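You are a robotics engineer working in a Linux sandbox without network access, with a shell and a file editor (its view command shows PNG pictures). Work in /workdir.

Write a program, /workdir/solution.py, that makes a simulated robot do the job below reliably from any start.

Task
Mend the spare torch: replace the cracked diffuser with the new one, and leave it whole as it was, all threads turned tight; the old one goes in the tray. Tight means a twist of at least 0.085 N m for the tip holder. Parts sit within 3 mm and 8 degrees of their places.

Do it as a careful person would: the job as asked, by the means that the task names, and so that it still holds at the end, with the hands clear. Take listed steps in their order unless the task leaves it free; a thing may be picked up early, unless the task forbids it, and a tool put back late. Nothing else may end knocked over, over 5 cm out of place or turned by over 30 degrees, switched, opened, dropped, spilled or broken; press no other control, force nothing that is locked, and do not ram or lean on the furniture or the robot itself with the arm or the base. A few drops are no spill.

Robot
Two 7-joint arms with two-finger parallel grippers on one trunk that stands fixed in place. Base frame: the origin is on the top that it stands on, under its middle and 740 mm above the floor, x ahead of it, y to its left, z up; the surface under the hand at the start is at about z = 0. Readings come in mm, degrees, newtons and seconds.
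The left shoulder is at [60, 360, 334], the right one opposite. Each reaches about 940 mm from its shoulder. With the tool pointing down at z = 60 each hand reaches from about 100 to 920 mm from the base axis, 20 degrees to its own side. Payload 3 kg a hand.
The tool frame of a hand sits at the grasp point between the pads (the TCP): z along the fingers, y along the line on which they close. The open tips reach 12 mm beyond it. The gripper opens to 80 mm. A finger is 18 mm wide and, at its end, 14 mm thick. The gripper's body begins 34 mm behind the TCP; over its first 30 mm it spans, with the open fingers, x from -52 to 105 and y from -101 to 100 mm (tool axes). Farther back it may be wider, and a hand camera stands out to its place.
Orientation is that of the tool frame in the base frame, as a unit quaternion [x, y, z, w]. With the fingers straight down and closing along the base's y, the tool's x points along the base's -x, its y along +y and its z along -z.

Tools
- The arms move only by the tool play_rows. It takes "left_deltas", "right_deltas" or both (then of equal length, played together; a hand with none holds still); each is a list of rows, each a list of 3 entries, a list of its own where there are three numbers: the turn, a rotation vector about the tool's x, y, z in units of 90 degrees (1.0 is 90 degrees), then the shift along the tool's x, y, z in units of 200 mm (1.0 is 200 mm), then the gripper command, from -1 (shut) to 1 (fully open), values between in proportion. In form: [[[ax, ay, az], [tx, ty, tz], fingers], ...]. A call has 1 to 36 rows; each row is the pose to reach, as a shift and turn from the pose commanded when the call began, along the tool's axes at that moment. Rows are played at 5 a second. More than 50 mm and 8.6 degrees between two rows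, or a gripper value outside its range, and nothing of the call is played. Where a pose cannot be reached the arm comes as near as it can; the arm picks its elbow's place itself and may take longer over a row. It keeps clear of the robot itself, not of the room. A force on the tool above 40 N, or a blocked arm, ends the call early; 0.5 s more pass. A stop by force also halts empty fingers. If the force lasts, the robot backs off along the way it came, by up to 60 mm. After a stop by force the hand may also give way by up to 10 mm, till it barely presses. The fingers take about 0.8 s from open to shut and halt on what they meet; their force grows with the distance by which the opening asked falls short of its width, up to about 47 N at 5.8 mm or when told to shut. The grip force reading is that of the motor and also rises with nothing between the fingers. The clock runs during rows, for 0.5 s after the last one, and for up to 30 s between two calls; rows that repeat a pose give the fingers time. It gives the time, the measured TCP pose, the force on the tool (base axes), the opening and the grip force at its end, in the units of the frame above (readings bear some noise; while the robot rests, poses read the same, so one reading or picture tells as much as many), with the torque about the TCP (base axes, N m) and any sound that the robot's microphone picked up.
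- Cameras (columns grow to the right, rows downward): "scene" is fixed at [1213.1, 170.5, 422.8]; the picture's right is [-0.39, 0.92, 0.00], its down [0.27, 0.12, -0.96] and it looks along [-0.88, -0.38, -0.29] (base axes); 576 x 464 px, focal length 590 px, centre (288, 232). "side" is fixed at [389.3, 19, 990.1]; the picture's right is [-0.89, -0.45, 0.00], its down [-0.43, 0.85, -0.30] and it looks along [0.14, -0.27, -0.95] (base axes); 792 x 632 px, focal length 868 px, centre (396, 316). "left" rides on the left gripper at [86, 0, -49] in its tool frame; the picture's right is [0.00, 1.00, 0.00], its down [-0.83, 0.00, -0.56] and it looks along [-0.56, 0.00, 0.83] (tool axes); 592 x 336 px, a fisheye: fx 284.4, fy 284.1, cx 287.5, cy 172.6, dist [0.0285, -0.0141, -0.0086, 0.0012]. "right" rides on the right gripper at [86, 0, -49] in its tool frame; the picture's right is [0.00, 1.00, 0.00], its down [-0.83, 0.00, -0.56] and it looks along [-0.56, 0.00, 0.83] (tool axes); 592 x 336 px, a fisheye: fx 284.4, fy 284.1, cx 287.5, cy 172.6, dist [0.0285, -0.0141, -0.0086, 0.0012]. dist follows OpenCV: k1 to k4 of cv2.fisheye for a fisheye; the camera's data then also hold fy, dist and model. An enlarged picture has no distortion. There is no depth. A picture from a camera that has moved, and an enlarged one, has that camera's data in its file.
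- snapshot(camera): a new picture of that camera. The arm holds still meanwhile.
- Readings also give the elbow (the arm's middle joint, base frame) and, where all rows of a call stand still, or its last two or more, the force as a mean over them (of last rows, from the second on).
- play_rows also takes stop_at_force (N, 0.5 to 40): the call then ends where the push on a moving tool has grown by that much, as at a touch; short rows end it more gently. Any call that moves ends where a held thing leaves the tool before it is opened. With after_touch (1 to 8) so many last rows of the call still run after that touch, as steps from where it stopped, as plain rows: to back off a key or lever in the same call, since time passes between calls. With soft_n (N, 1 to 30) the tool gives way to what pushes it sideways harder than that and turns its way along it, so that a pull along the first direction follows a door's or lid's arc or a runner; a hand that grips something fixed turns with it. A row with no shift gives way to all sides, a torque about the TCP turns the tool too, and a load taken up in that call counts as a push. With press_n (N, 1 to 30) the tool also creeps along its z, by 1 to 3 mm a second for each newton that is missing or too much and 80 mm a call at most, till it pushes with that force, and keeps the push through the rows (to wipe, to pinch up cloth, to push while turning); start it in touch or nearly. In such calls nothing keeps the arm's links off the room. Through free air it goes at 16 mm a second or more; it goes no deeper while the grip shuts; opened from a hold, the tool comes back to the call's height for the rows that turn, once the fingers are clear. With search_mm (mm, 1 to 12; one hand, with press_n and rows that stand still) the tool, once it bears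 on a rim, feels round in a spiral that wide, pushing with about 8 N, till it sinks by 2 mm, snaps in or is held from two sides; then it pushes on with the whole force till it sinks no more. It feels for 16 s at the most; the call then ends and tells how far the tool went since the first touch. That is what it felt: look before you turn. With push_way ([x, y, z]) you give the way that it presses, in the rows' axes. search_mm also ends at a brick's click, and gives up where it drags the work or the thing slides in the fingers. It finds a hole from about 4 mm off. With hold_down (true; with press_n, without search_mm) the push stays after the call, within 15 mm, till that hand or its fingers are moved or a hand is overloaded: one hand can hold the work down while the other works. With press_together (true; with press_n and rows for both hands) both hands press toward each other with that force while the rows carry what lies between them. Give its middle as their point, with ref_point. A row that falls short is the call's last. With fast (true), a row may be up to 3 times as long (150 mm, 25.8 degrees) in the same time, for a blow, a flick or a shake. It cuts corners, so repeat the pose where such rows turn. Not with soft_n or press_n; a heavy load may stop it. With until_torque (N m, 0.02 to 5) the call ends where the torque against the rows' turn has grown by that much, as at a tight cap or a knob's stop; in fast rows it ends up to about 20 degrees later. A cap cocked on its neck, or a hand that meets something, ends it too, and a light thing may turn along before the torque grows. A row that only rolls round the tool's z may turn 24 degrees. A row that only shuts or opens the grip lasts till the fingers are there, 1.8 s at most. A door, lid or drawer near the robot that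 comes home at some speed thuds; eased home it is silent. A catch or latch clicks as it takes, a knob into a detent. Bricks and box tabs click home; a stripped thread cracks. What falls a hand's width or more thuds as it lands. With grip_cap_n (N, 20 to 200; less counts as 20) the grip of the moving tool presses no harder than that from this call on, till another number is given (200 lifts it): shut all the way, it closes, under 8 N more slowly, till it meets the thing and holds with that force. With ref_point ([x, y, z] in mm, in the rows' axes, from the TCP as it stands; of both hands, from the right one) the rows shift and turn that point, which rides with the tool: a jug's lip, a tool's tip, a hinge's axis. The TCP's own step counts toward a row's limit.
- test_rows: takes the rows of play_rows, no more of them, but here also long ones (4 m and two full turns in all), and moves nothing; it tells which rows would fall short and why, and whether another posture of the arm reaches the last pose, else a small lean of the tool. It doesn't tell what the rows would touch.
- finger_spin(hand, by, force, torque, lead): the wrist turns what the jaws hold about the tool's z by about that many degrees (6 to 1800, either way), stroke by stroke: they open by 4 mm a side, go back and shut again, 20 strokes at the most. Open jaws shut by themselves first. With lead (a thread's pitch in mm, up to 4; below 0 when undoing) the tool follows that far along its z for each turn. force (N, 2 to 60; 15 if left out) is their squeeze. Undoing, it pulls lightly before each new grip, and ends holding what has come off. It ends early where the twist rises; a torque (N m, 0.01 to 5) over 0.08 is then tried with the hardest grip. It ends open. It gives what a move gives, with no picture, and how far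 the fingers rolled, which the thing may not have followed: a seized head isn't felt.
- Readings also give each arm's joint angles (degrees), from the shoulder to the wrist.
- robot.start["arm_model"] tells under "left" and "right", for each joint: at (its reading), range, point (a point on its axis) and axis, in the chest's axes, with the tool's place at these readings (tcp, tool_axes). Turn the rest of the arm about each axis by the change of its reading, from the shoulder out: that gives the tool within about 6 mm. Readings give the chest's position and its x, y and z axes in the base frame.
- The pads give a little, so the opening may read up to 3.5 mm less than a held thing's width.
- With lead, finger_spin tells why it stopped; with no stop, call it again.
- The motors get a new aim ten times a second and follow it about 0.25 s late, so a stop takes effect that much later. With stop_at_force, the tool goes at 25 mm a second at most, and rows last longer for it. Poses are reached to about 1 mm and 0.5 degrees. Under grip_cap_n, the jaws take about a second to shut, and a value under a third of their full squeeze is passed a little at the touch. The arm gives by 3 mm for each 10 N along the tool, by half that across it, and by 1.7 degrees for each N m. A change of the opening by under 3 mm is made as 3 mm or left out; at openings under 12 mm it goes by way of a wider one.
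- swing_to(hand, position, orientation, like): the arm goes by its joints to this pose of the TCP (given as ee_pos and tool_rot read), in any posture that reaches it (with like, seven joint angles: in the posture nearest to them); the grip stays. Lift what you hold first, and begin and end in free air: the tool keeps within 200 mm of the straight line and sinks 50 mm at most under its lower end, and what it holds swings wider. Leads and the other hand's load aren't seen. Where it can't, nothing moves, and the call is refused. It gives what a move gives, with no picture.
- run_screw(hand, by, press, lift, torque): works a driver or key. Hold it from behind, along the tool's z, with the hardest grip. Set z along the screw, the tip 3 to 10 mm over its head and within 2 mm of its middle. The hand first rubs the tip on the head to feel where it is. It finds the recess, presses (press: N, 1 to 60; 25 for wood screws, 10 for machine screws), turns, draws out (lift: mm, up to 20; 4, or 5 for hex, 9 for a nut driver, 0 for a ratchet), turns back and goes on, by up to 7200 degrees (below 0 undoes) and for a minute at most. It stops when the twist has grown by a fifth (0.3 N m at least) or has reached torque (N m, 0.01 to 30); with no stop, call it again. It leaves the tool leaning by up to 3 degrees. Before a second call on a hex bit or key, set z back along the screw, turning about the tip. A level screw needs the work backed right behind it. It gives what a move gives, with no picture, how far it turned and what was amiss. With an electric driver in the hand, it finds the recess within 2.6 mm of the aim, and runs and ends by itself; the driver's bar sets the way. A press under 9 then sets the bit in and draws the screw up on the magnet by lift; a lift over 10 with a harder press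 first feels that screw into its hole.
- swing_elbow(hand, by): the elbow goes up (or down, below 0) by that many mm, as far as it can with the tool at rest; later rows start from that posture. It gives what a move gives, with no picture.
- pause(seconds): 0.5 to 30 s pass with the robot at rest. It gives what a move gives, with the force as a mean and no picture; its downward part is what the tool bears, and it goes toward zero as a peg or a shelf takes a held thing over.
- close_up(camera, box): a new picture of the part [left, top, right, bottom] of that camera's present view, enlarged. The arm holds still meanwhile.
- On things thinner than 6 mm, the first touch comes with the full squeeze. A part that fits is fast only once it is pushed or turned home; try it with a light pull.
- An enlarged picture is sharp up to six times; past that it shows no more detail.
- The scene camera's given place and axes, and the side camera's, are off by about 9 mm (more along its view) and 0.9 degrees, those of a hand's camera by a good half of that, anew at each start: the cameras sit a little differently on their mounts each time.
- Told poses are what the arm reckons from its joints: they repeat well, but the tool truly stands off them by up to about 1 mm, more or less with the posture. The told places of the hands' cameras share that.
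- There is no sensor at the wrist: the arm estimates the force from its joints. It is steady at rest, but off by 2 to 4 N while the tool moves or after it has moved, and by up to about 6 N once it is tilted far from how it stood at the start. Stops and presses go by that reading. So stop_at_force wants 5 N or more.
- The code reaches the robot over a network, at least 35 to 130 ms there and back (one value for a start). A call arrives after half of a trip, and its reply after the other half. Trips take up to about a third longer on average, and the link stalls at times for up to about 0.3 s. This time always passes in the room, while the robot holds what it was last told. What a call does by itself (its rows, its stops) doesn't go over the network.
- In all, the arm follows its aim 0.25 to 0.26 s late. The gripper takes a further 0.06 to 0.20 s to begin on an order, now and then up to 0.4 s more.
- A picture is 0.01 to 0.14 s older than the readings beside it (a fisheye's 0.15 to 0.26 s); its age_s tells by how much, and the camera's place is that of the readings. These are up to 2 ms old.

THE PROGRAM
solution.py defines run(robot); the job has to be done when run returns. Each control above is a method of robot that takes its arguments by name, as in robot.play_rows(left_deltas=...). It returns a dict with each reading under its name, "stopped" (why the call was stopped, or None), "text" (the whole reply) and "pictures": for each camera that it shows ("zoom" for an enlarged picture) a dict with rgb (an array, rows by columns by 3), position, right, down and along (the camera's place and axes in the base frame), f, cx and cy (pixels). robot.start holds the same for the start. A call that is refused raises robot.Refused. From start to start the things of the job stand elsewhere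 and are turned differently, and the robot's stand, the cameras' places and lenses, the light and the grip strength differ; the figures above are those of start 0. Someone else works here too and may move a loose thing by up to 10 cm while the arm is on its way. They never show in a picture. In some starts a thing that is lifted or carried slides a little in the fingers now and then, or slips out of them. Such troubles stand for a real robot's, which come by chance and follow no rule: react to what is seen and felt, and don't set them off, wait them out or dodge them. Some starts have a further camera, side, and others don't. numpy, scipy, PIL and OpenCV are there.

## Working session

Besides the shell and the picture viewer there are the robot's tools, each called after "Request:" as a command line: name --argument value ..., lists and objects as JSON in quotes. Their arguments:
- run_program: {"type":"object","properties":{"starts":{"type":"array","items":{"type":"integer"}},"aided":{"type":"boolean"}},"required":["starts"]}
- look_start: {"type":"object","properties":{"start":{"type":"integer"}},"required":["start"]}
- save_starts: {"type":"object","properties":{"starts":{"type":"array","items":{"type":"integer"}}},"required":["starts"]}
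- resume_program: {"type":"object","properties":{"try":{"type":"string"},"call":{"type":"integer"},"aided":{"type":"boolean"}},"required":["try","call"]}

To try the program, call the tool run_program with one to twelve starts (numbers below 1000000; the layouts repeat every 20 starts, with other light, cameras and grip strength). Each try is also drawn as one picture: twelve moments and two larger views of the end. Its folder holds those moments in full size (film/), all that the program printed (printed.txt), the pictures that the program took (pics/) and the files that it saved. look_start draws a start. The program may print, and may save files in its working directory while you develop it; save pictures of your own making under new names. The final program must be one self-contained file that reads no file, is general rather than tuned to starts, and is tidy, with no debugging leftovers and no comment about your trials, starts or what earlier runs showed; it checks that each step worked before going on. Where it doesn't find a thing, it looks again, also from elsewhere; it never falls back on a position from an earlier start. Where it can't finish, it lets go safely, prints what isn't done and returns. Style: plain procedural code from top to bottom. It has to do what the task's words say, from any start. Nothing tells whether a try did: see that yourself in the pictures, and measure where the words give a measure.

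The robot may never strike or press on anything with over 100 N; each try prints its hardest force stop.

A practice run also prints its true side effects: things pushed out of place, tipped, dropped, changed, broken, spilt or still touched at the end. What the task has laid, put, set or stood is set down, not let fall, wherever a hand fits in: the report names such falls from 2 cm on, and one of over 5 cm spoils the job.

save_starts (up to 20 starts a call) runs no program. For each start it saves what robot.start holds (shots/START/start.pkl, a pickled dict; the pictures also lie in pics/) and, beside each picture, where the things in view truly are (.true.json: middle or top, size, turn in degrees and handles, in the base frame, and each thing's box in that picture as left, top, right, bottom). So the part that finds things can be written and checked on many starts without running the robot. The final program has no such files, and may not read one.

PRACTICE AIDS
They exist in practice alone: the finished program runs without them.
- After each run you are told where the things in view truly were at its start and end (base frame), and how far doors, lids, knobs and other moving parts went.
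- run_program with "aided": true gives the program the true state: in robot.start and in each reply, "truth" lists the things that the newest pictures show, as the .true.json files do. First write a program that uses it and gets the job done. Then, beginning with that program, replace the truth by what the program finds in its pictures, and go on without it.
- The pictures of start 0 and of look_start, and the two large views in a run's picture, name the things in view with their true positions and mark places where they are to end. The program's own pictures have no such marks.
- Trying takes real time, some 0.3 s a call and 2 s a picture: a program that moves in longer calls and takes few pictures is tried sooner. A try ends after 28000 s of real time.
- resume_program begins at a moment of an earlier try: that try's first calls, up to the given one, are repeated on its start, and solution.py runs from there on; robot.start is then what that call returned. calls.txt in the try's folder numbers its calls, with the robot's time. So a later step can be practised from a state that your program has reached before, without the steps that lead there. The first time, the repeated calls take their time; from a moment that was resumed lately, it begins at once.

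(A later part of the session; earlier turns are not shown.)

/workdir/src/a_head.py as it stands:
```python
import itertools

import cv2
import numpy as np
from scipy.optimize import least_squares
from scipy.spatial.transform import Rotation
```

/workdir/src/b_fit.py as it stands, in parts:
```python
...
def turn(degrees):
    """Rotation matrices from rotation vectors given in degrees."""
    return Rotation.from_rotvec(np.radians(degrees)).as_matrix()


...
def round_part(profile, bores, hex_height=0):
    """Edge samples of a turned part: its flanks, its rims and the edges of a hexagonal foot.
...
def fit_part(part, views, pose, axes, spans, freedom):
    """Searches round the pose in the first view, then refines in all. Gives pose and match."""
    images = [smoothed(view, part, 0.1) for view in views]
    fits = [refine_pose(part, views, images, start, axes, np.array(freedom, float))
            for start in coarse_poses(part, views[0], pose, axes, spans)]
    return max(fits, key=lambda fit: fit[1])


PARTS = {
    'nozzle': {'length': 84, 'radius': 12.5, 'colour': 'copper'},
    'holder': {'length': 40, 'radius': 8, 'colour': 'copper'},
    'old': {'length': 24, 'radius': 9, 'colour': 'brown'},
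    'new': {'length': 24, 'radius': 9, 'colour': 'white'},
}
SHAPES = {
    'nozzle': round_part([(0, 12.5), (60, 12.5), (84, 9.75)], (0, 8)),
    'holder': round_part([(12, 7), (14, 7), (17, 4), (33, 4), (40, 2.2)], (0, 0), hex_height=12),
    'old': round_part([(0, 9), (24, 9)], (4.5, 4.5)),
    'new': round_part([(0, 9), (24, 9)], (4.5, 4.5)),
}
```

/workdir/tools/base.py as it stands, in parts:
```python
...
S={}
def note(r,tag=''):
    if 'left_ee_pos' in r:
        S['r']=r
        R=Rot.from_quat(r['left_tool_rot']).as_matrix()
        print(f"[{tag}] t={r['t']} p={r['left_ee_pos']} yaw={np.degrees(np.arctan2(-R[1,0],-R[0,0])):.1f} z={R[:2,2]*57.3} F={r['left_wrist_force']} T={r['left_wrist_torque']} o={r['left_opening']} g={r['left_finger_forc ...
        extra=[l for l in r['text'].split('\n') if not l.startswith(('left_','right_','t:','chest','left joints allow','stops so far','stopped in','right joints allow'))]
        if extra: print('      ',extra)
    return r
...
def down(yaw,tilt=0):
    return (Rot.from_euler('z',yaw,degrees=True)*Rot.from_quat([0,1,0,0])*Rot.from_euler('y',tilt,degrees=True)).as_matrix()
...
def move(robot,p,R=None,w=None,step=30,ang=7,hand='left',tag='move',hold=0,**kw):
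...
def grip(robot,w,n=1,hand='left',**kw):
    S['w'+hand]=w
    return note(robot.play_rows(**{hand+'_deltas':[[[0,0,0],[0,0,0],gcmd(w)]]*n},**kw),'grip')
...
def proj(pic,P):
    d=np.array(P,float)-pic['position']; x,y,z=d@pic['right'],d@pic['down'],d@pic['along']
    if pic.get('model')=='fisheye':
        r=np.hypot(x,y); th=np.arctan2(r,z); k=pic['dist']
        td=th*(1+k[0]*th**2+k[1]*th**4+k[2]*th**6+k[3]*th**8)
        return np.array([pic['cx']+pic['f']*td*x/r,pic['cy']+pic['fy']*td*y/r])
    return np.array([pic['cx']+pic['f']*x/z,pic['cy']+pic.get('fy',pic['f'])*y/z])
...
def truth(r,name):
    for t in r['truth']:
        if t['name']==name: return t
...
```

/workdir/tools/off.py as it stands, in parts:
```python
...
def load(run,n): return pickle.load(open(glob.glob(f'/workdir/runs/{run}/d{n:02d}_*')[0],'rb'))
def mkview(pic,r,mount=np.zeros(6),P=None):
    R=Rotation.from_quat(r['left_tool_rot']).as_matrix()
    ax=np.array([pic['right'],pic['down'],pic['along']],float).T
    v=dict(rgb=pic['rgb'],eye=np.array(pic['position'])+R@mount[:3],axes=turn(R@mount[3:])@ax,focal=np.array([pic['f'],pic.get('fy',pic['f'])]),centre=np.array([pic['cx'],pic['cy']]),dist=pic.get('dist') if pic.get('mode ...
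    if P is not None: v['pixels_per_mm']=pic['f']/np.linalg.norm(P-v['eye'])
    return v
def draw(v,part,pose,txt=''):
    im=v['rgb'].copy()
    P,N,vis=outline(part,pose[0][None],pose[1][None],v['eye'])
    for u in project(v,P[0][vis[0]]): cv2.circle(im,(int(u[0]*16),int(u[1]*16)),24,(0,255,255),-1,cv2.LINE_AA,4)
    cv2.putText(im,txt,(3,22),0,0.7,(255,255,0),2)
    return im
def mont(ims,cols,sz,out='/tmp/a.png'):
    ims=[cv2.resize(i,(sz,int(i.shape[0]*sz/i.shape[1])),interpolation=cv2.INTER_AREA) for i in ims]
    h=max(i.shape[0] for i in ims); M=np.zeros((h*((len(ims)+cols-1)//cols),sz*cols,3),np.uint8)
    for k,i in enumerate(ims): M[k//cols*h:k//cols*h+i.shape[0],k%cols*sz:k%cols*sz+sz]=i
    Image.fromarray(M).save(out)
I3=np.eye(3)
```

```bash
cd /workdir && cat > /tmp/t3.py <<'E'
exec(open('/workdir/tools/off.py').read())
PARTS['mouth']=dict(length=1.6,radius=10,colour='copper')
SHAPES['mouth']=round_part([(0,10.17),(1.6,10)],(0,8)); SHAPES['mouth']['fixed']=SHAPES['mouth']['fixed'][:,:80]
M=pickle.load(open('/workdir/tools/mounts.pkl','rb'))
for s in (1,2,4,9,10):
  run=f'012_start{s}'; print(s)
  for n in range(5,13):
    pic,r,W=load(run,n); T=np.array(W['gas nozzle']['centre'][:2]+[136.4])
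    v=mkview(pic,r,M[s][:6],P=T)
    pose,q=fit_part('mouth',[v],(T,I3),I3,[3,3,3,0,0,0],[1,1,1,1,1,0])
    p,R=v['tool']
    print('  ',pose[0]-T,pose[1][:2,2]*57.3,'cam-tool',R.T@(pic['position']-p),np.array(r['left_joint angles']),R[:2,2]*57.3, pic['age_s'])
E
python /tmp/t3.py
```

```text
1
   [0.93 0.48 1.75] [-0.25  1.29] cam-tool [ 86.71   0.43 -48.43] [ 29.6  13.2  22.1 118.4  -6.5  49.8 -34.6] [-0.08  0.24] 0.218
   [0.54 1.43 1.06] [1.35 0.26] cam-tool [ 86.3   -0.53 -48.76] [  19.6   14.2   32.5  118.7  -10.2   49.5 -121.9] [0.23 0.  ] 0.226
   [2.65 0.4  3.2 ] [1.14 0.31] cam-tool [ 86.3   -0.54 -48.53] [  23.7   21.    27.8  120.4  -14.6   41.8 -119.3] [ 0.11 -0.  ] 0.211
   [0.42 2.89 1.09] [-0.11  1.09] cam-tool [ 86.51   0.41 -48.73] [ 36.5  19.3  14.7 120.6  -7.6  41.  -33.7] [0.08 0.24] 0.229
   [-1.21  0.32  1.12] [-1.25 -0.41] cam-tool [ 85.8    0.5  -48.76] [ 48.4  18.8   2.6 120.6  -1.1  40.8  51.7] [-0.23  0.  ] 0.214
   [-0.05  1.57 -0.49] [-0.75 -0.46] cam-tool [ 85.5    0.46 -48.46] [ 47.9  12.1   3.1 118.7  -0.7  49.4  51.2] [-0.23  0.  ] 0.222
   [0.21 2.19 0.81] [-0.07  1.12] cam-tool [ 86.47   0.22 -48.78] [ 38.2  20.9  10.3 114.6  -5.4  45.1 -38.4] [0.08 0.08] 0.207
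   [-0.85  2.52  1.1 ] [0.18 1.04] cam-tool [ 86.17  -0.05 -48.98] [ 41.3  13.5  13.  125.9  -5.1  40.9 -32. ] [0.24 0.08] 0.215
2
   [-0.74 -3.11 -0.87] [0.27 0.78] cam-tool [ 85.47   0.06 -47.92] [ 24.6  13.6  27.4 118.4  -8.4  50.  -33.4] [0.   0.32] 0.215
   [-1.83 -0.17 -1.5 ] [ 0.64 -0.42] cam-tool [ 86.2    0.23 -48.73] [  14.1   15.4   38.4  118.4  -12.6   50.2 -120.5] [0.11 0.11] 0.233
   [-1.03 -0.33  0.06] [ 0.47 -0.31] cam-tool [ 85.9    0.37 -48.6 ] [  16.7   22.7   35.   120.2  -19.2   42.7 -115.9] [-0.    0.11] 0.223
   [-0.77 -1.74 -0.93] [0.39 0.71] cam-tool [ 85.3    0.14 -48.8 ] [ 30.2  20.   21.1 120.6 -10.6  41.1 -31.5] [-0.16 -0.  ] 0.241
   [ 0.22 -0.98 -0.95] [-0.93  0.52] cam-tool [ 85.9   -0.3  -48.66] [ 42.9  18.8   8.1 120.7  -3.7  40.7  53.5] [-0.23 -0.11] 0.215
   [ 0.69 -0.35 -2.88] [-0.32  0.32] cam-tool [ 86.    -0.24 -48.63] [ 42.3  12.2   9.  118.8  -2.3  49.3  52.3] [-0.11 -0.11] 0.236
   [-1.03 -1.15 -0.94] [0.59 0.55] cam-tool [ 85.3    0.02 -48.4 ] [ 30.1  21.6  18.8 114.5  -9.5  45.4 -35.8] [-0.16  0.  ] 0.234
   [-0.13 -1.95 -1.62] [0.66 0.69] cam-tool [ 84.93  -0.19 -48.62] [ 32.6  14.2  21.7 125.7  -8.   41.2 -30.2] [ 0.08 -0.08] 0.231
4
   [-1.3  -2.98 -0.66] [ 0.09 -0.35] cam-tool [ 86.04  -1.02 -48.65] [ 27.   13.5  24.9 118.2  -7.4  50.1 -33.8] [-0.16  0.16] 0.243
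   [-2.18  0.61 -1.93] [-0.54 -0.02] cam-tool [ 85.3   -0.58 -48.53] [  16.7   14.9   35.7  118.5  -11.4   49.9 -121.6] [ 0.11 -0.  ] 0.228
   [-3.74 -0.62 -0.78] [-0.72  0.05] cam-tool [ 84.8    0.06 -48.6 ] [  19.    22.2   32.7  120.2  -17.7   42.2 -117.1] [ 0. -0.] 0.226
   [-1.9  -1.69 -1.37] [ 0.22 -0.53] cam-tool [ 85.97  -0.88 -48.65] [ 32.3  19.7  18.9 120.7  -9.7  40.8 -32.1] [ 0.16 -0.16] 0.23
   [-0.35 -0.98 -1.73] [0.39 0.29] cam-tool [ 87.01   0.05 -48.55] [ 45.   18.8   6.1 120.8  -3.2  40.4  53.5] [0.23 0.  ] 0.244
   [-0.45 -0.07 -2.85] [0.88 0.1 ] cam-tool [ 86.61   0.1  -48.45] [ 44.3  12.2   6.8 118.8  -2.1  49.   52.4] [ 0.23 -0.11] 0.242
   [-2.43 -0.91 -0.86] [ 0.24 -0.38] cam-tool [ 85.66  -1.19 -48.84] [ 34.1  21.2  14.6 114.5  -7.3  45.1 -37.4] [-0.   -0.16] 0.237
   [-1.16 -2.09 -2.24] [ 0.42 -0.56] cam-tool [ 86.23  -0.6  -48.32] [ 37.   13.8  17.3 125.8  -6.4  40.9 -31.3] [ 0.24 -0.08] 0.235
9
   [ 0.27 -1.61 -0.1 ] [-0.34 -1.33] cam-tool [ 85.24  -0.36 -48.86] [ 23.4  12.5  21.3 119.1  -6.   49.6 -41.9] [-0.16  0.16] 0.238
   [-1.09 -0.63 -0.76] [-1.4   0.17] cam-tool [ 85.7    0.56 -48.9 ] [  13.8   13.5   31.2  119.3   -9.1   49.5 -130. ] [ 0. -0.] 0.225
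   [-1.07 -1.28 -0.83] [-1.61  0.25] cam-tool [ 85.7   0.6 -48.7] [  15.6   20.8   28.8  121.1  -14.9   41.5 -125.9] [ 0.   -0.11] 0.236
   [-1.3  -0.82 -0.46] [-0.01 -1.54] cam-tool [ 85.56  -0.26 -49.04] [ 28.3  18.9  15.8 121.5  -7.6  40.5 -40.8] [ 0.   -0.16] 0.223
   [-0.01 -0.96 -0.38] [ 1.31 -0.22] cam-tool [ 86.2   -0.6  -49.04] [ 40.6  18.1   3.4 121.7  -1.6  40.   45. ] [ 0.23 -0.11] 0.233
   [-2.37 -0.66 -1.15] [ 1.81 -0.28] cam-tool [ 86.4   -0.64 -48.74] [ 40.2  11.4   3.9 119.7  -1.   48.6  44.4] [ 0.23 -0.23] 0.22
   [-0.8  -1.51 -0.41] [-0.06 -1.54] cam-tool [ 85.6   -0.01 -48.4 ] [ 31.1  20.9  10.7 114.5  -5.4  45.  -45.2] [ 0.16 -0.  ] 0.231
   [-0.43 -1.46 -0.37] [-0.18 -0.87] cam-tool [ 85.23  -0.57 -48.82] [ 33.6  12.5  13.3 127.3  -4.5  40.5 -40. ] [ 0.08 -0.08] 0.244
10
   [ 0.49 -0.63 -0.52] [-0.07 -0.56] cam-tool [ 85.58   0.12 -48.52] [ 25.5  12.4  19.2 119.2  -5.7  49.3 -42.3] [0.16 0.32] 0.206
   [-0.27 -0.51 -0.93] [-0.32 -0.03] cam-tool [ 86.21   0.45 -48.67] [  15.7   13.3   29.1  119.3   -8.3   49.4 -130.6] [-0.11 -0.11] 0.185
   [-0.13 -0.16 -0.7 ] [-0.41 -0.05] cam-tool [ 86.21   0.5  -48.84] [  20.    20.    24.3  121.2  -12.    41.2 -127.9] [-0.23 -0.11] 0.206
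   [ 0.7  -0.39 -0.9 ] [ 0.   -0.34] cam-tool [ 86.11   0.33 -48.54] [ 32.5  18.7  11.7 121.2  -5.8  40.9 -42. ] [-0.08  0.24] 0.211
   [ 1.06 -0.32 -0.56] [ 0.02 -0.11] cam-tool [ 86.    -0.38 -48.96] [ 44.2  18.3  -0.3 121.3   0.3  40.6  44. ] [-0.23 -0.  ] 0.193
   [ 0.93 -0.6  -1.15] [0.57 0.08] cam-tool [ 85.7   -0.9  -48.93] [ 43.9  11.6   0.  119.3   0.1  49.2  43.9] [-0.11  0.  ] 0.195
   [ 0.09 -1.41 -0.66] [ 0.01 -0.38] cam-tool [ 84.96   0.32 -49.04] [ 33.7  20.8   8.  114.5  -3.9  44.9 -46. ] [ 0.   -0.16] 0.203
   [ 0.88 -1.68 -0.92] [ 0.08 -0.3 ] cam-tool [ 85.33   0.51 -48.72] [ 36.4  12.5  10.5 127.2  -3.5  40.4 -40.5] [ 0.08 -0.08] 0.192
```

```bash
cd /workdir && cat > tools/exp3.py <<'E'
def run(robot):
    import io,contextlib
    with contextlib.redirect_stdout(open('log.txt','w')):
        note(robot.start)
        T=np.array([t for t in robot.start['truth'] if t['name']=='gas nozzle'][0]['centre'][:2]) if any(t['name']=='gas nozzle' for t in robot.start['truth']) else None
        move(robot,[330,-400,480],down(0),hand='right')
        move(robot,[450,80,330],down(-90),80,step=40,ang=8)
        r=robot.snapshot(camera='left'); T=np.array(truth(r,'gas nozzle')['centre'][:2])
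        N=[0]
        def rec(tag,P,half):
            N[0]+=1
            pic=dict(robot.start['pictures']['left']); p,R=pose()
            pic['position']=p+R@[86,0,-49]; pic['right']=R@[0,1,0]; pic['down']=R@[-.8276,0,-.5613]; pic['along']=R@[-.5613,0,.8276]
            c=proj(pic,P); h=pic['f']*half/np.linalg.norm(np.array(P)-pic['position']); H,Wd=pic['rgb'].shape[:2]
            r=robot.close_up(camera='left',box=[float(v) for v in (max(0,c[0]-h),max(0,c[1]-h),min(Wd,c[0]+h),min(H,c[1]+h))]); pic=r['pictures']['zoom']
            pickle.dump((pic,{k:v for k,v in S['r'].items() if k not in('pictures','truth')},{'gas nozzle':{'centre':[*T,96]}}),open(f'd{N[0]:02d}_{tag}.pkl','wb'))
        for y,dx,dy,z in ((-90,0,0,230),(-180,0,0,230),(-180,0,0,162),(-135,0,0,162),(-90,0,0,162),(-45,0,0,162),(0,0,0,162),(45,0,0,162),(0,0,0,230),(-90,40,0,180),(-90,-40,0,180),(-90,0,-60,200)):
            move(robot,[*(T+[dx,dy]),z],down(y),80,step=40,ang=8)
            for i in range(3): note(robot.pause(seconds=.5),'pause')
            rec('cal',[*T,138],22)
        move(robot,[*T,165],down(-90),42); note(robot.pause(seconds=1))
        move(robot,[*T,113],step=5,stop_at_force=8); note(robot.pause(seconds=1))
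        grip(robot,0,grip_cap_n=200); note(robot.pause(seconds=1))
        p,R=pose(); rec('grip',p+R@[0,0,20],50)
        move(robot,[*T,205],step=10); note(robot.pause(seconds=1))
        p,R=pose(); rec('lift',p+R@[0,0,20],50)
E
cat tools/base.py tools/exp3.py > solution.py
```

```text
(no output)
```

Request:
run_program --starts '[1,2,4,9]' --aided true

```text
start 1: the program ran to its end; ended at 81 s after 73 calls; force stops 0; side effects: gas nozzle is still touched; picture: runs/013_start1/film.png
truly, at the start (base frame, mm): diffuser middle [292.0, -87.0, 12.0], turned -5.0 degrees; tip holder middle [425.0, -90.0, 116.0], turned -180.0 degrees; gas nozzle middle [425.0, -90.0, 96.0], turned -180.0 degrees; scrap tray top [655.0, -40.0, 4.0], turned -180.0 degrees; leaflet middle [495.0, -313.0, 133.0], turned 179.0 degrees
truly, at the end (base frame, mm): diffuser middle [292.0, -87.0, 12.0], turned -5.0 degrees; tip holder middle [425.0, -90.0, 116.0], turned -180.0 degrees; gas nozzle middle [425.0, -90.0, 188.0], turned -180.0 degrees; cracked diffuser middle [425.0, -90.0, 84.0], turned -180.0 degrees; scrap tray top [655.0, -40.0, 4.0], turned -180.0 degrees; leaflet middle [495.0, -313.0, 133.0], turned 179.0 degrees; tray middle [655.0, -40.0, 12.0], turned -180.0 degrees; mouse middle [802.0, -89.0, 11.0], turned -95.0 degrees; wax tin middle [800.0, -180.0, 10.0], turned 180.0 degrees; ladybird middle [799.0, 6.0, 10.0], turned -100.0 degrees

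start 2: the program ran to its end; ended at 84 s after 73 calls; force stops 0; side effects: gas nozzle is still touched; picture: runs/013_start2/film.png
truly, at the start (base frame, mm): diffuser middle [374.0, -25.0, 12.0], turned -115.0 degrees; tip holder middle [425.0, -90.0, 116.0], turned -180.0 degrees; gas nozzle middle [425.0, -90.0, 96.0], turned -180.0 degrees; scrap tray top [655.0, -40.0, 4.0], turned -180.0 degrees; leaflet middle [421.0, -370.0, 133.0], turned -175.0 degrees; ladybird middle [799.0, 7.0, 10.0], turned -100.0 degrees; tray middle [655.0, -40.0, 12.0], turned -180.0 degrees; wax tin middle [800.0, -180.0, 10.0], turned -180.0 degrees; napkin ring middle [890.0, 12.0, 10.0], turned -180.0 degrees; mouse middle [802.0, -89.0, 11.0], turned -95.0 degrees
truly, at the end (base frame, mm): diffuser middle [374.0, -25.0, 12.0], turned -115.0 degrees; tip holder middle [425.0, -90.0, 116.0], turned -180.0 degrees; gas nozzle middle [425.0, -90.0, 188.0], turned -180.0 degrees; cracked diffuser middle [425.0, -90.0, 84.0], turned -180.0 degrees; scrap tray top [655.0, -40.0, 4.0], turned -180.0 degrees; leaflet middle [421.0, -370.0, 133.0], turned -175.0 degrees; tray middle [655.0, -40.0, 12.0], turned -180.0 degrees; mouse middle [802.0, -89.0, 11.0], turned -95.0 degrees; wax tin middle [800.0, -180.0, 10.0], turned -180.0 degrees; ladybird middle [799.0, 7.0, 10.0], turned -100.0 degrees

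start 4: the program ran to its end; ended at 82 s after 73 calls; force stops 0; side effects: gas nozzle is still touched; picture: runs/013_start4/film.png
truly, at the start (base frame, mm): diffuser middle [435.0, -167.0, 12.0], turned -71.0 degrees; tip holder middle [425.0, -90.0, 116.0], turned -180.0 degrees; gas nozzle middle [425.0, -90.0, 96.0], turned -180.0 degrees; scrap tray top [655.0, -40.0, 4.0], turned -180.0 degrees; leaflet middle [522.0, -354.0, 133.0], turned 163.0 degrees; tray middle [655.0, -40.0, 12.0], turned -180.0 degrees; ladybird middle [799.0, 7.0, 10.0], turned -100.0 degrees
truly, at the end (base frame, mm): diffuser middle [435.0, -167.0, 12.0], turned -71.0 degrees; tip holder middle [425.0, -90.0, 116.0], turned -180.0 degrees; gas nozzle middle [426.0, -89.0, 187.0], turned 180.0 degrees; cracked diffuser middle [425.0, -90.0, 84.0], turned -180.0 degrees; scrap tray top [655.0, -40.0, 4.0], turned -180.0 degrees; leaflet middle [522.0, -354.0, 133.0], turned 163.0 degrees; tray middle [655.0, -40.0, 12.0], turned -180.0 degrees; mouse middle [802.0, -89.0, 11.0], turned -95.0 degrees; wax tin middle [800.0, -180.0, 10.0], turned -180.0 degrees; ladybird middle [799.0, 7.0, 10.0], turned -100.0 degrees

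start 9: the program ran to its end; ended at 79 s after 73 calls; force stops 0; side effects: gas nozzle is still touched; picture: runs/013_start9/film.png
truly, at the start (base frame, mm): diffuser middle [474.0, 109.0, 12.0], turned -81.0 degrees; tip holder middle [475.0, -40.0, 116.0], turned -180.0 degrees; gas nozzle middle [475.0, -40.0, 96.0], turned -180.0 degrees; scrap tray top [705.0, 10.0, 4.0], turned -180.0 degrees; leaflet middle [418.0, -243.0, 133.0], turned -167.0 degrees; tray middle [705.0, 10.0, 12.0], turned -180.0 degrees
truly, at the end (base frame, mm): diffuser middle [474.0, 109.0, 12.0], turned -81.0 degrees; tip holder middle [475.0, -40.0, 116.0], turned -180.0 degrees; gas nozzle middle [475.0, -40.0, 188.0], turned -180.0 degrees; cracked diffuser middle [475.0, -40.0, 84.0], turned -180.0 degrees; scrap tray top [705.0, 10.0, 4.0], turned -180.0 degrees; leaflet middle [418.0, -243.0, 133.0], turned -167.0 degrees; tray middle [705.0, 10.0, 12.0], turned -180.0 degrees; mouse middle [852.0, -39.0, 11.0], turned -95.0 degrees; wax tin middle [850.0, -130.0, 10.0], turned -180.0 degrees; ladybird middle [849.0, 57.0, 10.0], turned -100.0 degrees
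```

```bash
cd /workdir && cut -c1-150 runs/013_start1/log.txt | head -30; tail -9 runs/013_start1/log.txt | cut -c1-190; python - <<'E'
import pickle
p,r,W=pickle.load(open('/workdir/runs/013_start1/d01_cal.pkl','rb'))
print({k:v for k,v in p.items() if k!='rgb'}); print(r['left_tool_rot'],r['left_ee_pos'])
st=pickle.load(open('/workdir/shots/1/start.pkl','rb')); print({k:v for k,v in st['pictures']['left'].items() if k!='rgb'},st['left_ee_pos'],st['left_tool_rot'])
E
```

```text
[] t=0.0 p=[567.7, 125.6, 416.3] yaw=-0.0 z=[-0.11  0.  ] F=[0.0, 0.0, 0.0] T=[0.0, 0.0, 0.0] o=79.9 g=0.1 stop=None
[move[ 330. -400.  480.]] t=2.2 p=[567.7, 125.6, 416.3] yaw=-0.0 z=[-0.11  0.  ] F=[-0.9, 0.9, 1.3] T=[-0.09, -0.1, 0.02] o=79.9 g=0.0 stop=None
[move[450.  80. 330.]] t=5.2 p=[449.6, 79.8, 329.7] yaw=-90.1 z=[0.16 0.16] F=[-0.1, 1.9, 1.8] T=[-0.05, 0.02, 0.02] o=79.9 g=0.0 stop=None
[move[425. -90. 230.]] t=7.0 p=[425.0, -90.0, 230.0] yaw=-89.8 z=[0.16 0.16] F=[0.9, 3.1, 1.2] T=[-0.29, 0.07, 0.03] o=79.9 g=0.0 stop=None
[pause] t=8.1 p=[424.9, -90.0, 229.9] yaw=-89.8 z=[0.08 0.08] F=[1.0, 3.3, 1.3] T=[-0.31, 0.08, 0.04] o=79.9 g=0.0 stop=None
[pause] t=9.2 p=[424.9, -90.0, 229.8] yaw=-89.8 z=[0.08 0.08] F=[1.1, 3.5, 1.1] T=[-0.33, 0.1, 0.03] o=79.9 g=0.1 stop=None
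[pause] t=10.2 p=[424.9, -90.0, 229.9] yaw=-89.8 z=[0.08 0.08] F=[1.0, 3.0, 1.3] T=[-0.28, 0.09, 0.04] o=79.9 g=0.2 stop=None
[move[425. -90. 230.]] t=13.3 p=[424.5, -90.3, 229.8] yaw=-180.0 z=[0.   0.11] F=[-0.9, 2.7, 1.1] T=[-0.18, -0.05, 0.07] o=79.9 g=0.1 stop=None
[pause] t=14.4 p=[424.5, -90.4, 229.9] yaw=-179.8 z=[-0.    0.11] F=[-0.6, 2.6, 1.1] T=[-0.17, -0.02, 0.06] o=79.9 g=0.0 stop=None
[pause] t=15.4 p=[424.5, -90.4, 229.9] yaw=-179.8 z=[-0.    0.11] F=[-1.0, 2.7, 1.1] T=[-0.17, -0.06, 0.06] o=79.9 g=0.0 stop=None
[pause] t=16.5 p=[424.5, -90.4, 229.9] yaw=-179.8 z=[-0.    0.11] F=[-0.8, 2.6, 1.0] T=[-0.17, -0.04, 0.05] o=79.9 g=0.0 stop=None
[move[425. -90. 162.]] t=17.6 p=[424.9, -91.2, 162.0] yaw=-179.9 z=[-0.    0.11] F=[0.5, 2.0, 2.6] T=[-0.21, -0.05, -0.08] o=79.9 g=0.1 stop=None
[pause] t=18.7 p=[424.9, -91.0, 162.0] yaw=-179.9 z=[-0.    0.11] F=[0.7, 2.2, 2.5] T=[-0.22, -0.02, -0.08] o=79.9 g=0.0 stop=None
[pause] t=19.7 p=[424.9, -91.0, 162.0] yaw=-179.9 z=[-0.    0.11] F=[0.5, 2.2, 2.4] T=[-0.23, -0.04, -0.08] o=79.9 g=0.1 stop=None
[pause] t=20.8 p=[424.9, -91.0, 162.0] yaw=-179.9 z=[-0.    0.11] F=[0.4, 2.3, 2.4] T=[-0.23, -0.06, -0.08] o=79.9 g=0.0 stop=None
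[move[425. -90. 162.]] t=22.7 p=[425.2, -90.5, 161.8] yaw=-135.0 z=[-0.15  0.06] F=[-1.0, 3.2, 0.1] T=[-0.18, -0.09, 0.03] o=79.9 g=0.0 stop=None
[pause] t=23.8 p=[425.1, -90.6, 161.7] yaw=-135.1 z=[-0.15  0.06] F=[-0.8, 3.2, 0.0] T=[-0.17, -0.07, 0.03] o=79.9 g=0.0 stop=None
[pause] t=24.8 p=[425.1, -90.6, 161.7] yaw=-135.1 z=[-0.15  0.06] F=[-0.9, 3.4, 0.2] T=[-0.19, -0.08, 0.03] o=79.9 g=0.2 stop=None
[pause] t=25.9 p=[425.1, -90.6, 161.7] yaw=-135.1 z=[-0.15  0.06] F=[-0.8, 3.3, 0.1] T=[-0.18, -0.08, 0.03] o=79.9 g=0.2 stop=None
[move[425. -90. 162.]] t=27.8 p=[424.9, -90.8, 162.0] yaw=-89.8 z=[-0.08  0.08] F=[-0.3, 3.0, 1.1] T=[-0.17, -0.01, -0.06] o=79.9 g=0.1 stop=None
[pause] t=28.8 p=[425.0, -90.7, 162.0] yaw=-90.2 z=[-0.08  0.08] F=[-0.4, 3.0, 0.9] T=[-0.17, -0.02, -0.05] o=79.9 g=0.1 stop=None
[pause] t=29.9 p=[425.0, -90.7, 162.0] yaw=-90.2 z=[-0.08  0.08] F=[-0.5, 3.0, 1.1] T=[-0.17, -0.03, -0.04] o=79.9 g=0.0 stop=None
[pause] t=31.0 p=[425.0, -90.7, 162.0] yaw=-90.2 z=[-0.08  0.08] F=[-0.5, 3.0, 0.9] T=[-0.17, -0.02, -0.05] o=79.9 g=0.0 stop=None
[move[425. -90. 162.]] t=32.9 p=[424.7, -90.9, 161.5] yaw=-44.7 z=[-0.11  0.04] F=[-0.7, 1.4, 0.2] T=[0.01, -0.12, -0.06] o=79.9 g=0.0 stop=None
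[pause] t=33.9 p=[424.8, -90.8, 161.5] yaw=-44.9 z=[-0.21  0.09] F=[-0.5, 1.7, 0.1] T=[-0.01, -0.1, -0.05] o=79.9 g=0.1 stop=None
[pause] t=35.0 p=[424.8, -90.8, 161.5] yaw=-44.9 z=[-0.21  0.09] F=[-0.6, 1.5, 0.3] T=[0.01, -0.11, -0.05] o=79.9 g=0.0 stop=None
[pause] t=36.1 p=[424.8, -90.8, 161.5] yaw=-44.9 z=[-0.21  0.09] F=[-0.5, 1.8, 0.1] T=[-0.03, -0.1, -0.05] o=79.9 g=0.1 stop=None
[move[425. -90. 162.]] t=38.0 p=[425.0, -90.7, 161.8] yaw=-0.0 z=[-0.23 -0.11] F=[0.0, 2.7, 2.0] T=[-0.19, -0.09, 0.02] o=79.9 g=0.0 stop=None
[pause] t=39.0 p=[425.2, -90.5, 161.9] yaw=-0.2 z=[-0.23 -0.11] F=[-0.5, 2.7, 2.8] T=[-0.19, -0.12, 0.03] o=79.9 g=0.0 stop=None
[pause] t=40.1 p=[425.2, -90.5, 161.9] yaw=-0.2 z=[-0.23 -0.11] F=[-0.4, 2.8, 2.8] T=[-0.21, -0.1, 0.03] o=79.9 g=0.0 stop=None
[move[425. -90. 165.]] t=67.5 p=[425.4, -89.7, 165.3] yaw=-90.2 z=[-0.   -0.16] F=[0.5, 2.9, 1.2] T=[-0.22, 0.01, 0.07] o=42.0 g=0.1 stop=None
[] t=69.1 p=[425.0, -89.8, 165.3] yaw=-90.2 z=[-0.16  0.  ] F=[0.3, 3.5, 1.5] T=[-0.26, -0.04, 0.07] o=42.0 g=0.0 stop=None
[move[425. -90. 113.]] t=71.9 p=[424.8, -90.5, 112.8] yaw=-90.2 z=[-0.16  0.  ] F=[-0.5, 1.5, 2.2] T=[-0.02, -0.09, -0.1] o=42.0 g=0.0 stop=None
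[] t=73.4 p=[424.8, -90.5, 112.9] yaw=-90.2 z=[-0.16  0.  ] F=[-0.2, 1.6, 2.3] T=[-0.03, -0.06, -0.11] o=42.0 g=0.0 stop=None
[grip] t=74.6 p=[425.0, -90.5, 112.9] yaw=-90.2 z=[-0.16  0.  ] F=[0.7, 1.2, 1.5] T=[0.01, -0.07, -0.11] o=24.7 g=43.7 stop=None
[] t=76.2 p=[425.0, -90.5, 112.9] yaw=-90.2 z=[-0.16  0.  ] F=[0.5, 1.4, 1.3] T=[0.01, -0.11, -0.1] o=24.7 g=44.2 stop=None
[move[425. -90. 205.]] t=78.8 p=[424.9, -90.3, 205.1] yaw=-90.2 z=[-0.16  0.  ] F=[0.3, 3.3, -0.4] T=[-0.21, 0.06, -0.05] o=24.7 g=44.0 stop=None
       ['heard: pop']
[] t=80.4 p=[424.9, -90.4, 204.9] yaw=-90.2 z=[-0.16  0.  ] F=[0.4, 3.1, -0.2] T=[-0.19, 0.07, -0.05] o=24.7 g=43.8 stop=None
{'position': array([424.8,  -3.6, 278.5]), 'right': array([1.    , 0.0053, 0.0012]), 'down': array([ 0.0036, -0.8285,  0.56  ]), 'along': array([ 0.004 , -0.56  , -0.8285]), 'f': 2189.9, 'cx': 296.3, 'cy': 401.8, 'age_s': 0.235}
[0.706, 0.708, 0.001, 0.0] [424.9, -90.0, 229.9]
{'position': array([482.1, 125.8, 465.1]), 'right': array([-1.7e-03,  1.0e+00,  7.0e-04]), 'down': array([0.8284, 0.001 , 0.5601]), 'along': array([ 0.5601,  0.0016, -0.8284]), 'f': 284.4, 'cx': 287.5, 'cy': 172.6, 'fy': 284.1, 'dist': array([ 0.0285, -0.0141, -0.0086,  0.0012]), 'model': 'fisheye', 'age_s': 0.219} [567.7, 125.6, 416.3] [0.0, 1.0, 0.0, -0.001]
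```

```bash
cd /workdir && python - <<'E'
exec(open('/workdir/tools/off.py').read())
np.set_printoptions(precision=3)
for s in range(0,20,3):
    st=pickle.load(open(f'shots/{s}/start.pkl','rb')); p=st['pictures']['left']; R=Rotation.from_quat(st['left_tool_rot']).as_matrix()
    print(s,R.T@(p['position']-st['left_ee_pos']),R.T@p['right'],R.T@p['along'],p['f'],p['cx'],p['cy'],p['rgb'].shape)
E
cat > /tmp/t4.py <<'E'
exec(open('/workdir/tools/off.py').read())
PARTS['mouth']=dict(length=1.6,radius=10,colour='copper')
SHAPES['mouth']=round_part([(0,10.17),(1.6,10)],(0,8)); SHAPES['mouth']['fixed']=SHAPES['mouth']['fixed'][:,:80]
MA=np.array([[0,1,0],[-.8285,0,-.56],[-.56,0,.8285]]).T
def tool(pic):
    R=np.array([pic['right'],pic['down'],pic['along']]).T@MA.T
    return pic['position']-R@[85.8,0,-48.8],R
for s in (1,2,4,9):
  run=f'013_start{s}'; print(s); obs=[]
  for n in range(1,13):
    pic,r,W=load(run,n); T=np.array(W['gas nozzle']['centre'][:2]+[136.4])
    v=mkview(pic,r,P=T)
    pose,q=fit_part('mouth',[v],(T,I3),I3,[12,12,12,0,0,0],[1,1,1,1,1,0])
    p,R=tool(pic); obs.append((p,R,R.T@(pose[0]+1.6*pose[1][:,2]-pic['position']),R.T@pose[1][:,2]))
  def pts(x): return np.array([p+R@([85.8,0,-48.8]+x[:3]+turn(x[3:6])@c) for p,R,c,a in obs])
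  def axs(x): return np.array([R@turn(x[3:6])@a for p,R,c,a in obs])
  for wa in (0,1.5):
    res=lambda x: np.r_[(pts(x)-[*x[6:8],138]).ravel(),wa*57.3*axs(x)[:,:2].ravel()]
    x=least_squares(res,np.r_[np.zeros(6),T[:2]]).x
    print(wa,x[:6],x[6:]-T[:2]); 
    print((pts(x)-[*x[6:8],138]).T); print(axs(x)[:,:2].T*57.3)
    for n in (13,14):
        pic,r,W=load(run,n); p,R=tool(pic); v=mkview(pic,r,x[:6],P=p+R@[0,0,30])
        F=R@np.diag([-1,1,-1.])
        pose,q=fit_part('nozzle',[v],(p+R@[0,0,59],F),R,[3,3,3,0,0,0],[1,1,1,1,1,0])
        print('    held',R.T@(pose[0]+59*pose[1][:,2]-p),R.T@pose[1][:,2]*57.3,q)
E
python /tmp/t4.py
```

```text
0 [ 86.3  -0.6 -48.6] [ 0.001  1.    -0.001] [-0.561  0.001  0.828] 284.4 287.5 172.6 (336, 592, 3)
3 [ 85.599   0.771 -48.6  ] [-0.001  1.     0.001] [-0.561 -0.001  0.828] 284.4 287.5 172.6 (336, 592, 3)
6 [ 86.399   0.773 -48.8  ] [ 0.     1.    -0.001] [-0.562  0.001  0.827] 284.4 287.5 172.6 (336, 592, 3)
9 [ 86.398  -0.6   -48.727] [-0.     1.    -0.001] [-0.563  0.     0.826] 284.4 287.5 172.6 (336, 592, 3)
12 [ 86.4  -0.1 -48.9] [0.    1.    0.001] [-0.562 -0.001  0.827] 284.4 287.5 172.6 (336, 592, 3)
15 [ 85.3  -0.2 -48.7] [-0.001  1.     0.   ] [-0.564 -0.001  0.826] 284.4 287.5 172.6 (336, 592, 3)
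18 [ 84.9  -0.1 -48.4] [ 0.     1.    -0.001] [-0.563  0.001  0.827] 284.4 287.5 172.6 (336, 592, 3)
1
0 [-4.3   7.07  3.08 -0.56  0.34 -0.03] [0.66 1.05]
[[-0.16 -0.06  0.01  0.07 -0.05 -0.   -0.06  0.17 -0.02 -0.04  0.12  0.02]
 [ 0.03 -0.06  0.02 -0.1  -0.19 -0.1   0.1  -0.1   0.11 -0.04 -0.    0.34]
 [-0.52  0.03  0.52  0.37 -0.13 -0.05  0.11  0.04 -0.13 -0.02 -0.05 -0.18]]
[[-0.02  0.12  0.08 -0.06  0.09  0.08  0.04  0.36  0.29  0.14  0.04  0.02]
 [ 0.09  0.06  0.03 -0.08 -0.06 -0.15 -0.3  -0.08 -0.24 -0.12 -0.16  0.18]]
    held [ 1.31 -0.21  0.44] [  3.97   0.14 -57.16] 0.8046875
    held [ 0.55 -0.32  2.28] [  1.54  -0.4  -57.27] 0.8333333333333334
1.5 [-4.22  7.16  3.15 -0.51  0.29 -0.02] [0.66 1.05]
[[-0.2  -0.1   0.03  0.1  -0.03  0.   -0.07  0.14  0.02 -0.03  0.13  0.02]
 [-0.01 -0.02 -0.   -0.1  -0.17 -0.08  0.12 -0.1   0.07 -0.03 -0.    0.32]
 [-0.51  0.04  0.53  0.37 -0.13 -0.05  0.12  0.05 -0.12  0.02 -0.08 -0.22]]
[[ 0.03  0.17  0.13  0.01  0.14  0.08 -0.01  0.29  0.24  0.19  0.09  0.07]
 [ 0.14  0.01 -0.02 -0.09 -0.01 -0.08 -0.25 -0.08 -0.18 -0.07 -0.12  0.23]]
    held [ 1.29 -0.18  0.35] [  3.82   0.17 -57.17] 0.7890625
    held [ 0.81 -0.26  2.65] [  2.06  -0.31 -57.26] 0.815068493150685
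2
0 [ 0.48  0.74  4.05  0.3  -0.47 -0.12] [-0.28 -0.77]
[[-0.09  0.02  0.05 -0.02 -0.05  0.17  0.08  0.06 -0.16 -0.31  0.26 -0.02]
 [-0.13 -0.06  0.01 -0.05  0.   -0.24  0.25 -0.12  0.06  0.01 -0.02  0.3 ]
 [-0.26 -0.09  0.22  0.21  0.13  0.08  0.28  0.09 -0.4   0.01 -0.02 -0.25]]
[[ 0.02 -0.02 -0.02  0.09  0.03 -0.08 -0.32 -0.07  0.09  0.04 -0.06  0.07]
 [ 0.03 -0.03 -0.04  0.17  0.04  0.19  0.16 -0.01  0.07 -0.01  0.05  0.34]]
    held [0.11 0.08 2.22] [  1.33   0.17 -57.29] 0.859375
    held [0.07 0.08 1.83] [  1.96  -0.05 -57.27] 0.921875
1.5 [ 0.36  0.68  3.94  0.27 -0.39 -0.13] [-0.28 -0.77]
[[-0.06  0.08  0.02 -0.06 -0.07  0.19  0.11  0.09 -0.22 -0.32  0.26 -0.01]
 [-0.07 -0.09  0.02 -0.07 -0.03 -0.27  0.24 -0.11  0.09 -0.   -0.03  0.32]
 [-0.26 -0.1   0.22  0.2   0.13  0.07  0.27  0.08 -0.41 -0.02 -0.   -0.17]]
[[-0.01 -0.1  -0.1   0.01 -0.01 -0.05 -0.24  0.01  0.17  0.01 -0.09  0.04]
 [-0.04  0.   -0.01  0.14 -0.03  0.11  0.13  0.02  0.04 -0.09 -0.03  0.26]]
    held [0.14 0.06 2.28] [  1.4    0.14 -57.28] 0.859375
    held [0.01 0.06 1.84] [  1.9   -0.08 -57.27] 0.921875
4
0 [-3.72 -1.64 -1.52  0.29  0.23  0.06] [-1.47 -0.25]
[[-0.09 -0.03  0.03 -0.08  0.02  0.15  0.07 -0.12 -0.07 -0.21  0.42 -0.07]
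 [-0.15 -0.19  0.17  0.05  0.05 -0.13  0.01  0.05 -0.12  0.07 -0.05  0.24]
 [-0.26 -0.19  0.12  0.25  0.15  0.01 -0.21  0.09 -0.3   0.16  0.2  -0.02]]
[[-0.22  0.01  0.03 -0.1  -0.14 -0.21 -0.17  0.24  0.24 -0.08 -0.1   0.04]
 [ 0.02  0.36  0.24  0.22  0.06  0.06 -0.07 -0.07 -0.02 -0.05  0.11  0.41]]
    held [-1.67 -0.04 -0.2 ] [  1.13  -0.2  -57.28] 0.64375
    held [-0.32 -0.22  0.79] [ -0.4   -0.05 -57.3 ] 0.7848837209302325
1.5 [-3.8  -1.41 -1.59  0.41  0.27  0.08] [-1.47 -0.24]
[[-0.19  0.01  0.02 -0.06  0.07  0.19  0.09 -0.15 -0.11 -0.2   0.43 -0.09]
 [-0.12 -0.09  0.12 -0.    0.03 -0.11  0.05  0.09 -0.23  0.07 -0.06  0.25]
 [-0.27 -0.2   0.11  0.24  0.15  0.   -0.21  0.09 -0.3   0.25  0.11  0.03]]
[[-0.09 -0.04 -0.02 -0.05 -0.02 -0.09 -0.12  0.18  0.29  0.05  0.03  0.17]
 [-0.03  0.23  0.11  0.09  0.01  0.12  0.05  0.05  0.1  -0.1   0.06  0.37]]
    held [-0.25 -0.01  0.74] [ -1.22   0.19 -57.28] 0.7034883720930233
    held [-0.37 -0.12  0.81] [ -0.45   0.09 -57.3 ] 0.8023255813953488
9
0 [-0.91 -0.22 -4.95 -0.45 -0.12  0.21] [-1.09 -0.59]
[[-0.1  -0.03 -0.08 -0.03  0.03  0.06  0.09  0.08 -0.08 -0.27  0.39 -0.07]
 [-0.21 -0.05 -0.06 -0.    0.04 -0.09  0.03 -0.11  0.06  0.01 -0.09  0.46]
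 [-0.35 -0.01  0.14  0.02  0.11  0.13  0.24  0.23 -0.13 -0.13 -0.16 -0.09]]
[[ 0.14  0.09  0.12  0.11  0.03 -0.11 -0.31  0.01  0.17 -0.    0.1   0.04]
 [-0.11  0.09 -0.04  0.06 -0.04  0.04 -0.14 -0.07 -0.07 -0.04  0.09  0.19]]
    held [ 0.47 -0.15  0.21] [ -0.45   0.4  -57.3 ] 0.8186274509803921
    held [-0.59 -0.17  0.51] [  1.27   0.26 -57.29] 0.8465346534653465
1.5 [-1.   -0.22 -5.02 -0.45 -0.06  0.21] [-1.09 -0.59]
[[-0.1   0.01 -0.11 -0.04  0.03  0.07  0.11  0.09 -0.12 -0.27  0.39 -0.07]
 [-0.17 -0.05 -0.06 -0.02  0.02 -0.11  0.03 -0.1   0.06  0.01 -0.09  0.48]
 [-0.35 -0.01  0.14  0.01  0.11  0.12  0.24  0.23 -0.13 -0.14 -0.17 -0.04]]
[[ 0.14  0.04  0.07  0.08  0.03 -0.07 -0.25  0.05  0.22 -0.    0.1   0.04]
 [-0.16  0.09 -0.04  0.02 -0.09  0.01 -0.14 -0.03 -0.07 -0.09  0.04  0.14]]
    held [-1.4 -0.2  0.5] [  1.3    0.51 -57.28] 0.8223350253807107
    held [-0.64 -0.17  0.52] [  1.21   0.27 -57.29] 0.8613861386138614
```

```bash
cd /workdir && cat >> tools/off.py <<'E'
MA=np.array([[0,1,0],[-.8276,0,-.5613],[-.5613,0,.8276]]).T
def tool(pic):
    R=np.array([pic['right'],pic['down'],pic['along']]).T@MA.T
    return pic['position']-R@[86,0,-49],R
E
cat > /tmp/t5.py <<'E'
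exec(open('/workdir/tools/off.py').read())
M={1:[-4.22,7.16,3.15,-0.51,0.29,-0.02],2:[0.36,0.68,3.94,0.27,-0.39,-0.13]}
ims=[]
for s in (1,2):
    for n in (13,14):
        pic,r,W=load(f'013_start{s}',n); p,R=tool(pic); v=mkview(pic,r,np.array(M[s]),P=p+R@[0,0,30])
        F=R@np.diag([-1,1,-1.])
        pose,q=fit_part('nozzle',[v],(p+R@[0,0,59],F),R,[3,3,3,0,0,0],[1,1,1,1,1,0])
        v['rgb']=(255*(v['rgb']/255)**.6).astype(np.uint8)
        ims.append(draw(v,'nozzle',pose) if n==13 else v['rgb'])
mont(ims,2,700)
E
python /tmp/t5.py
```

```text
(no output)
```

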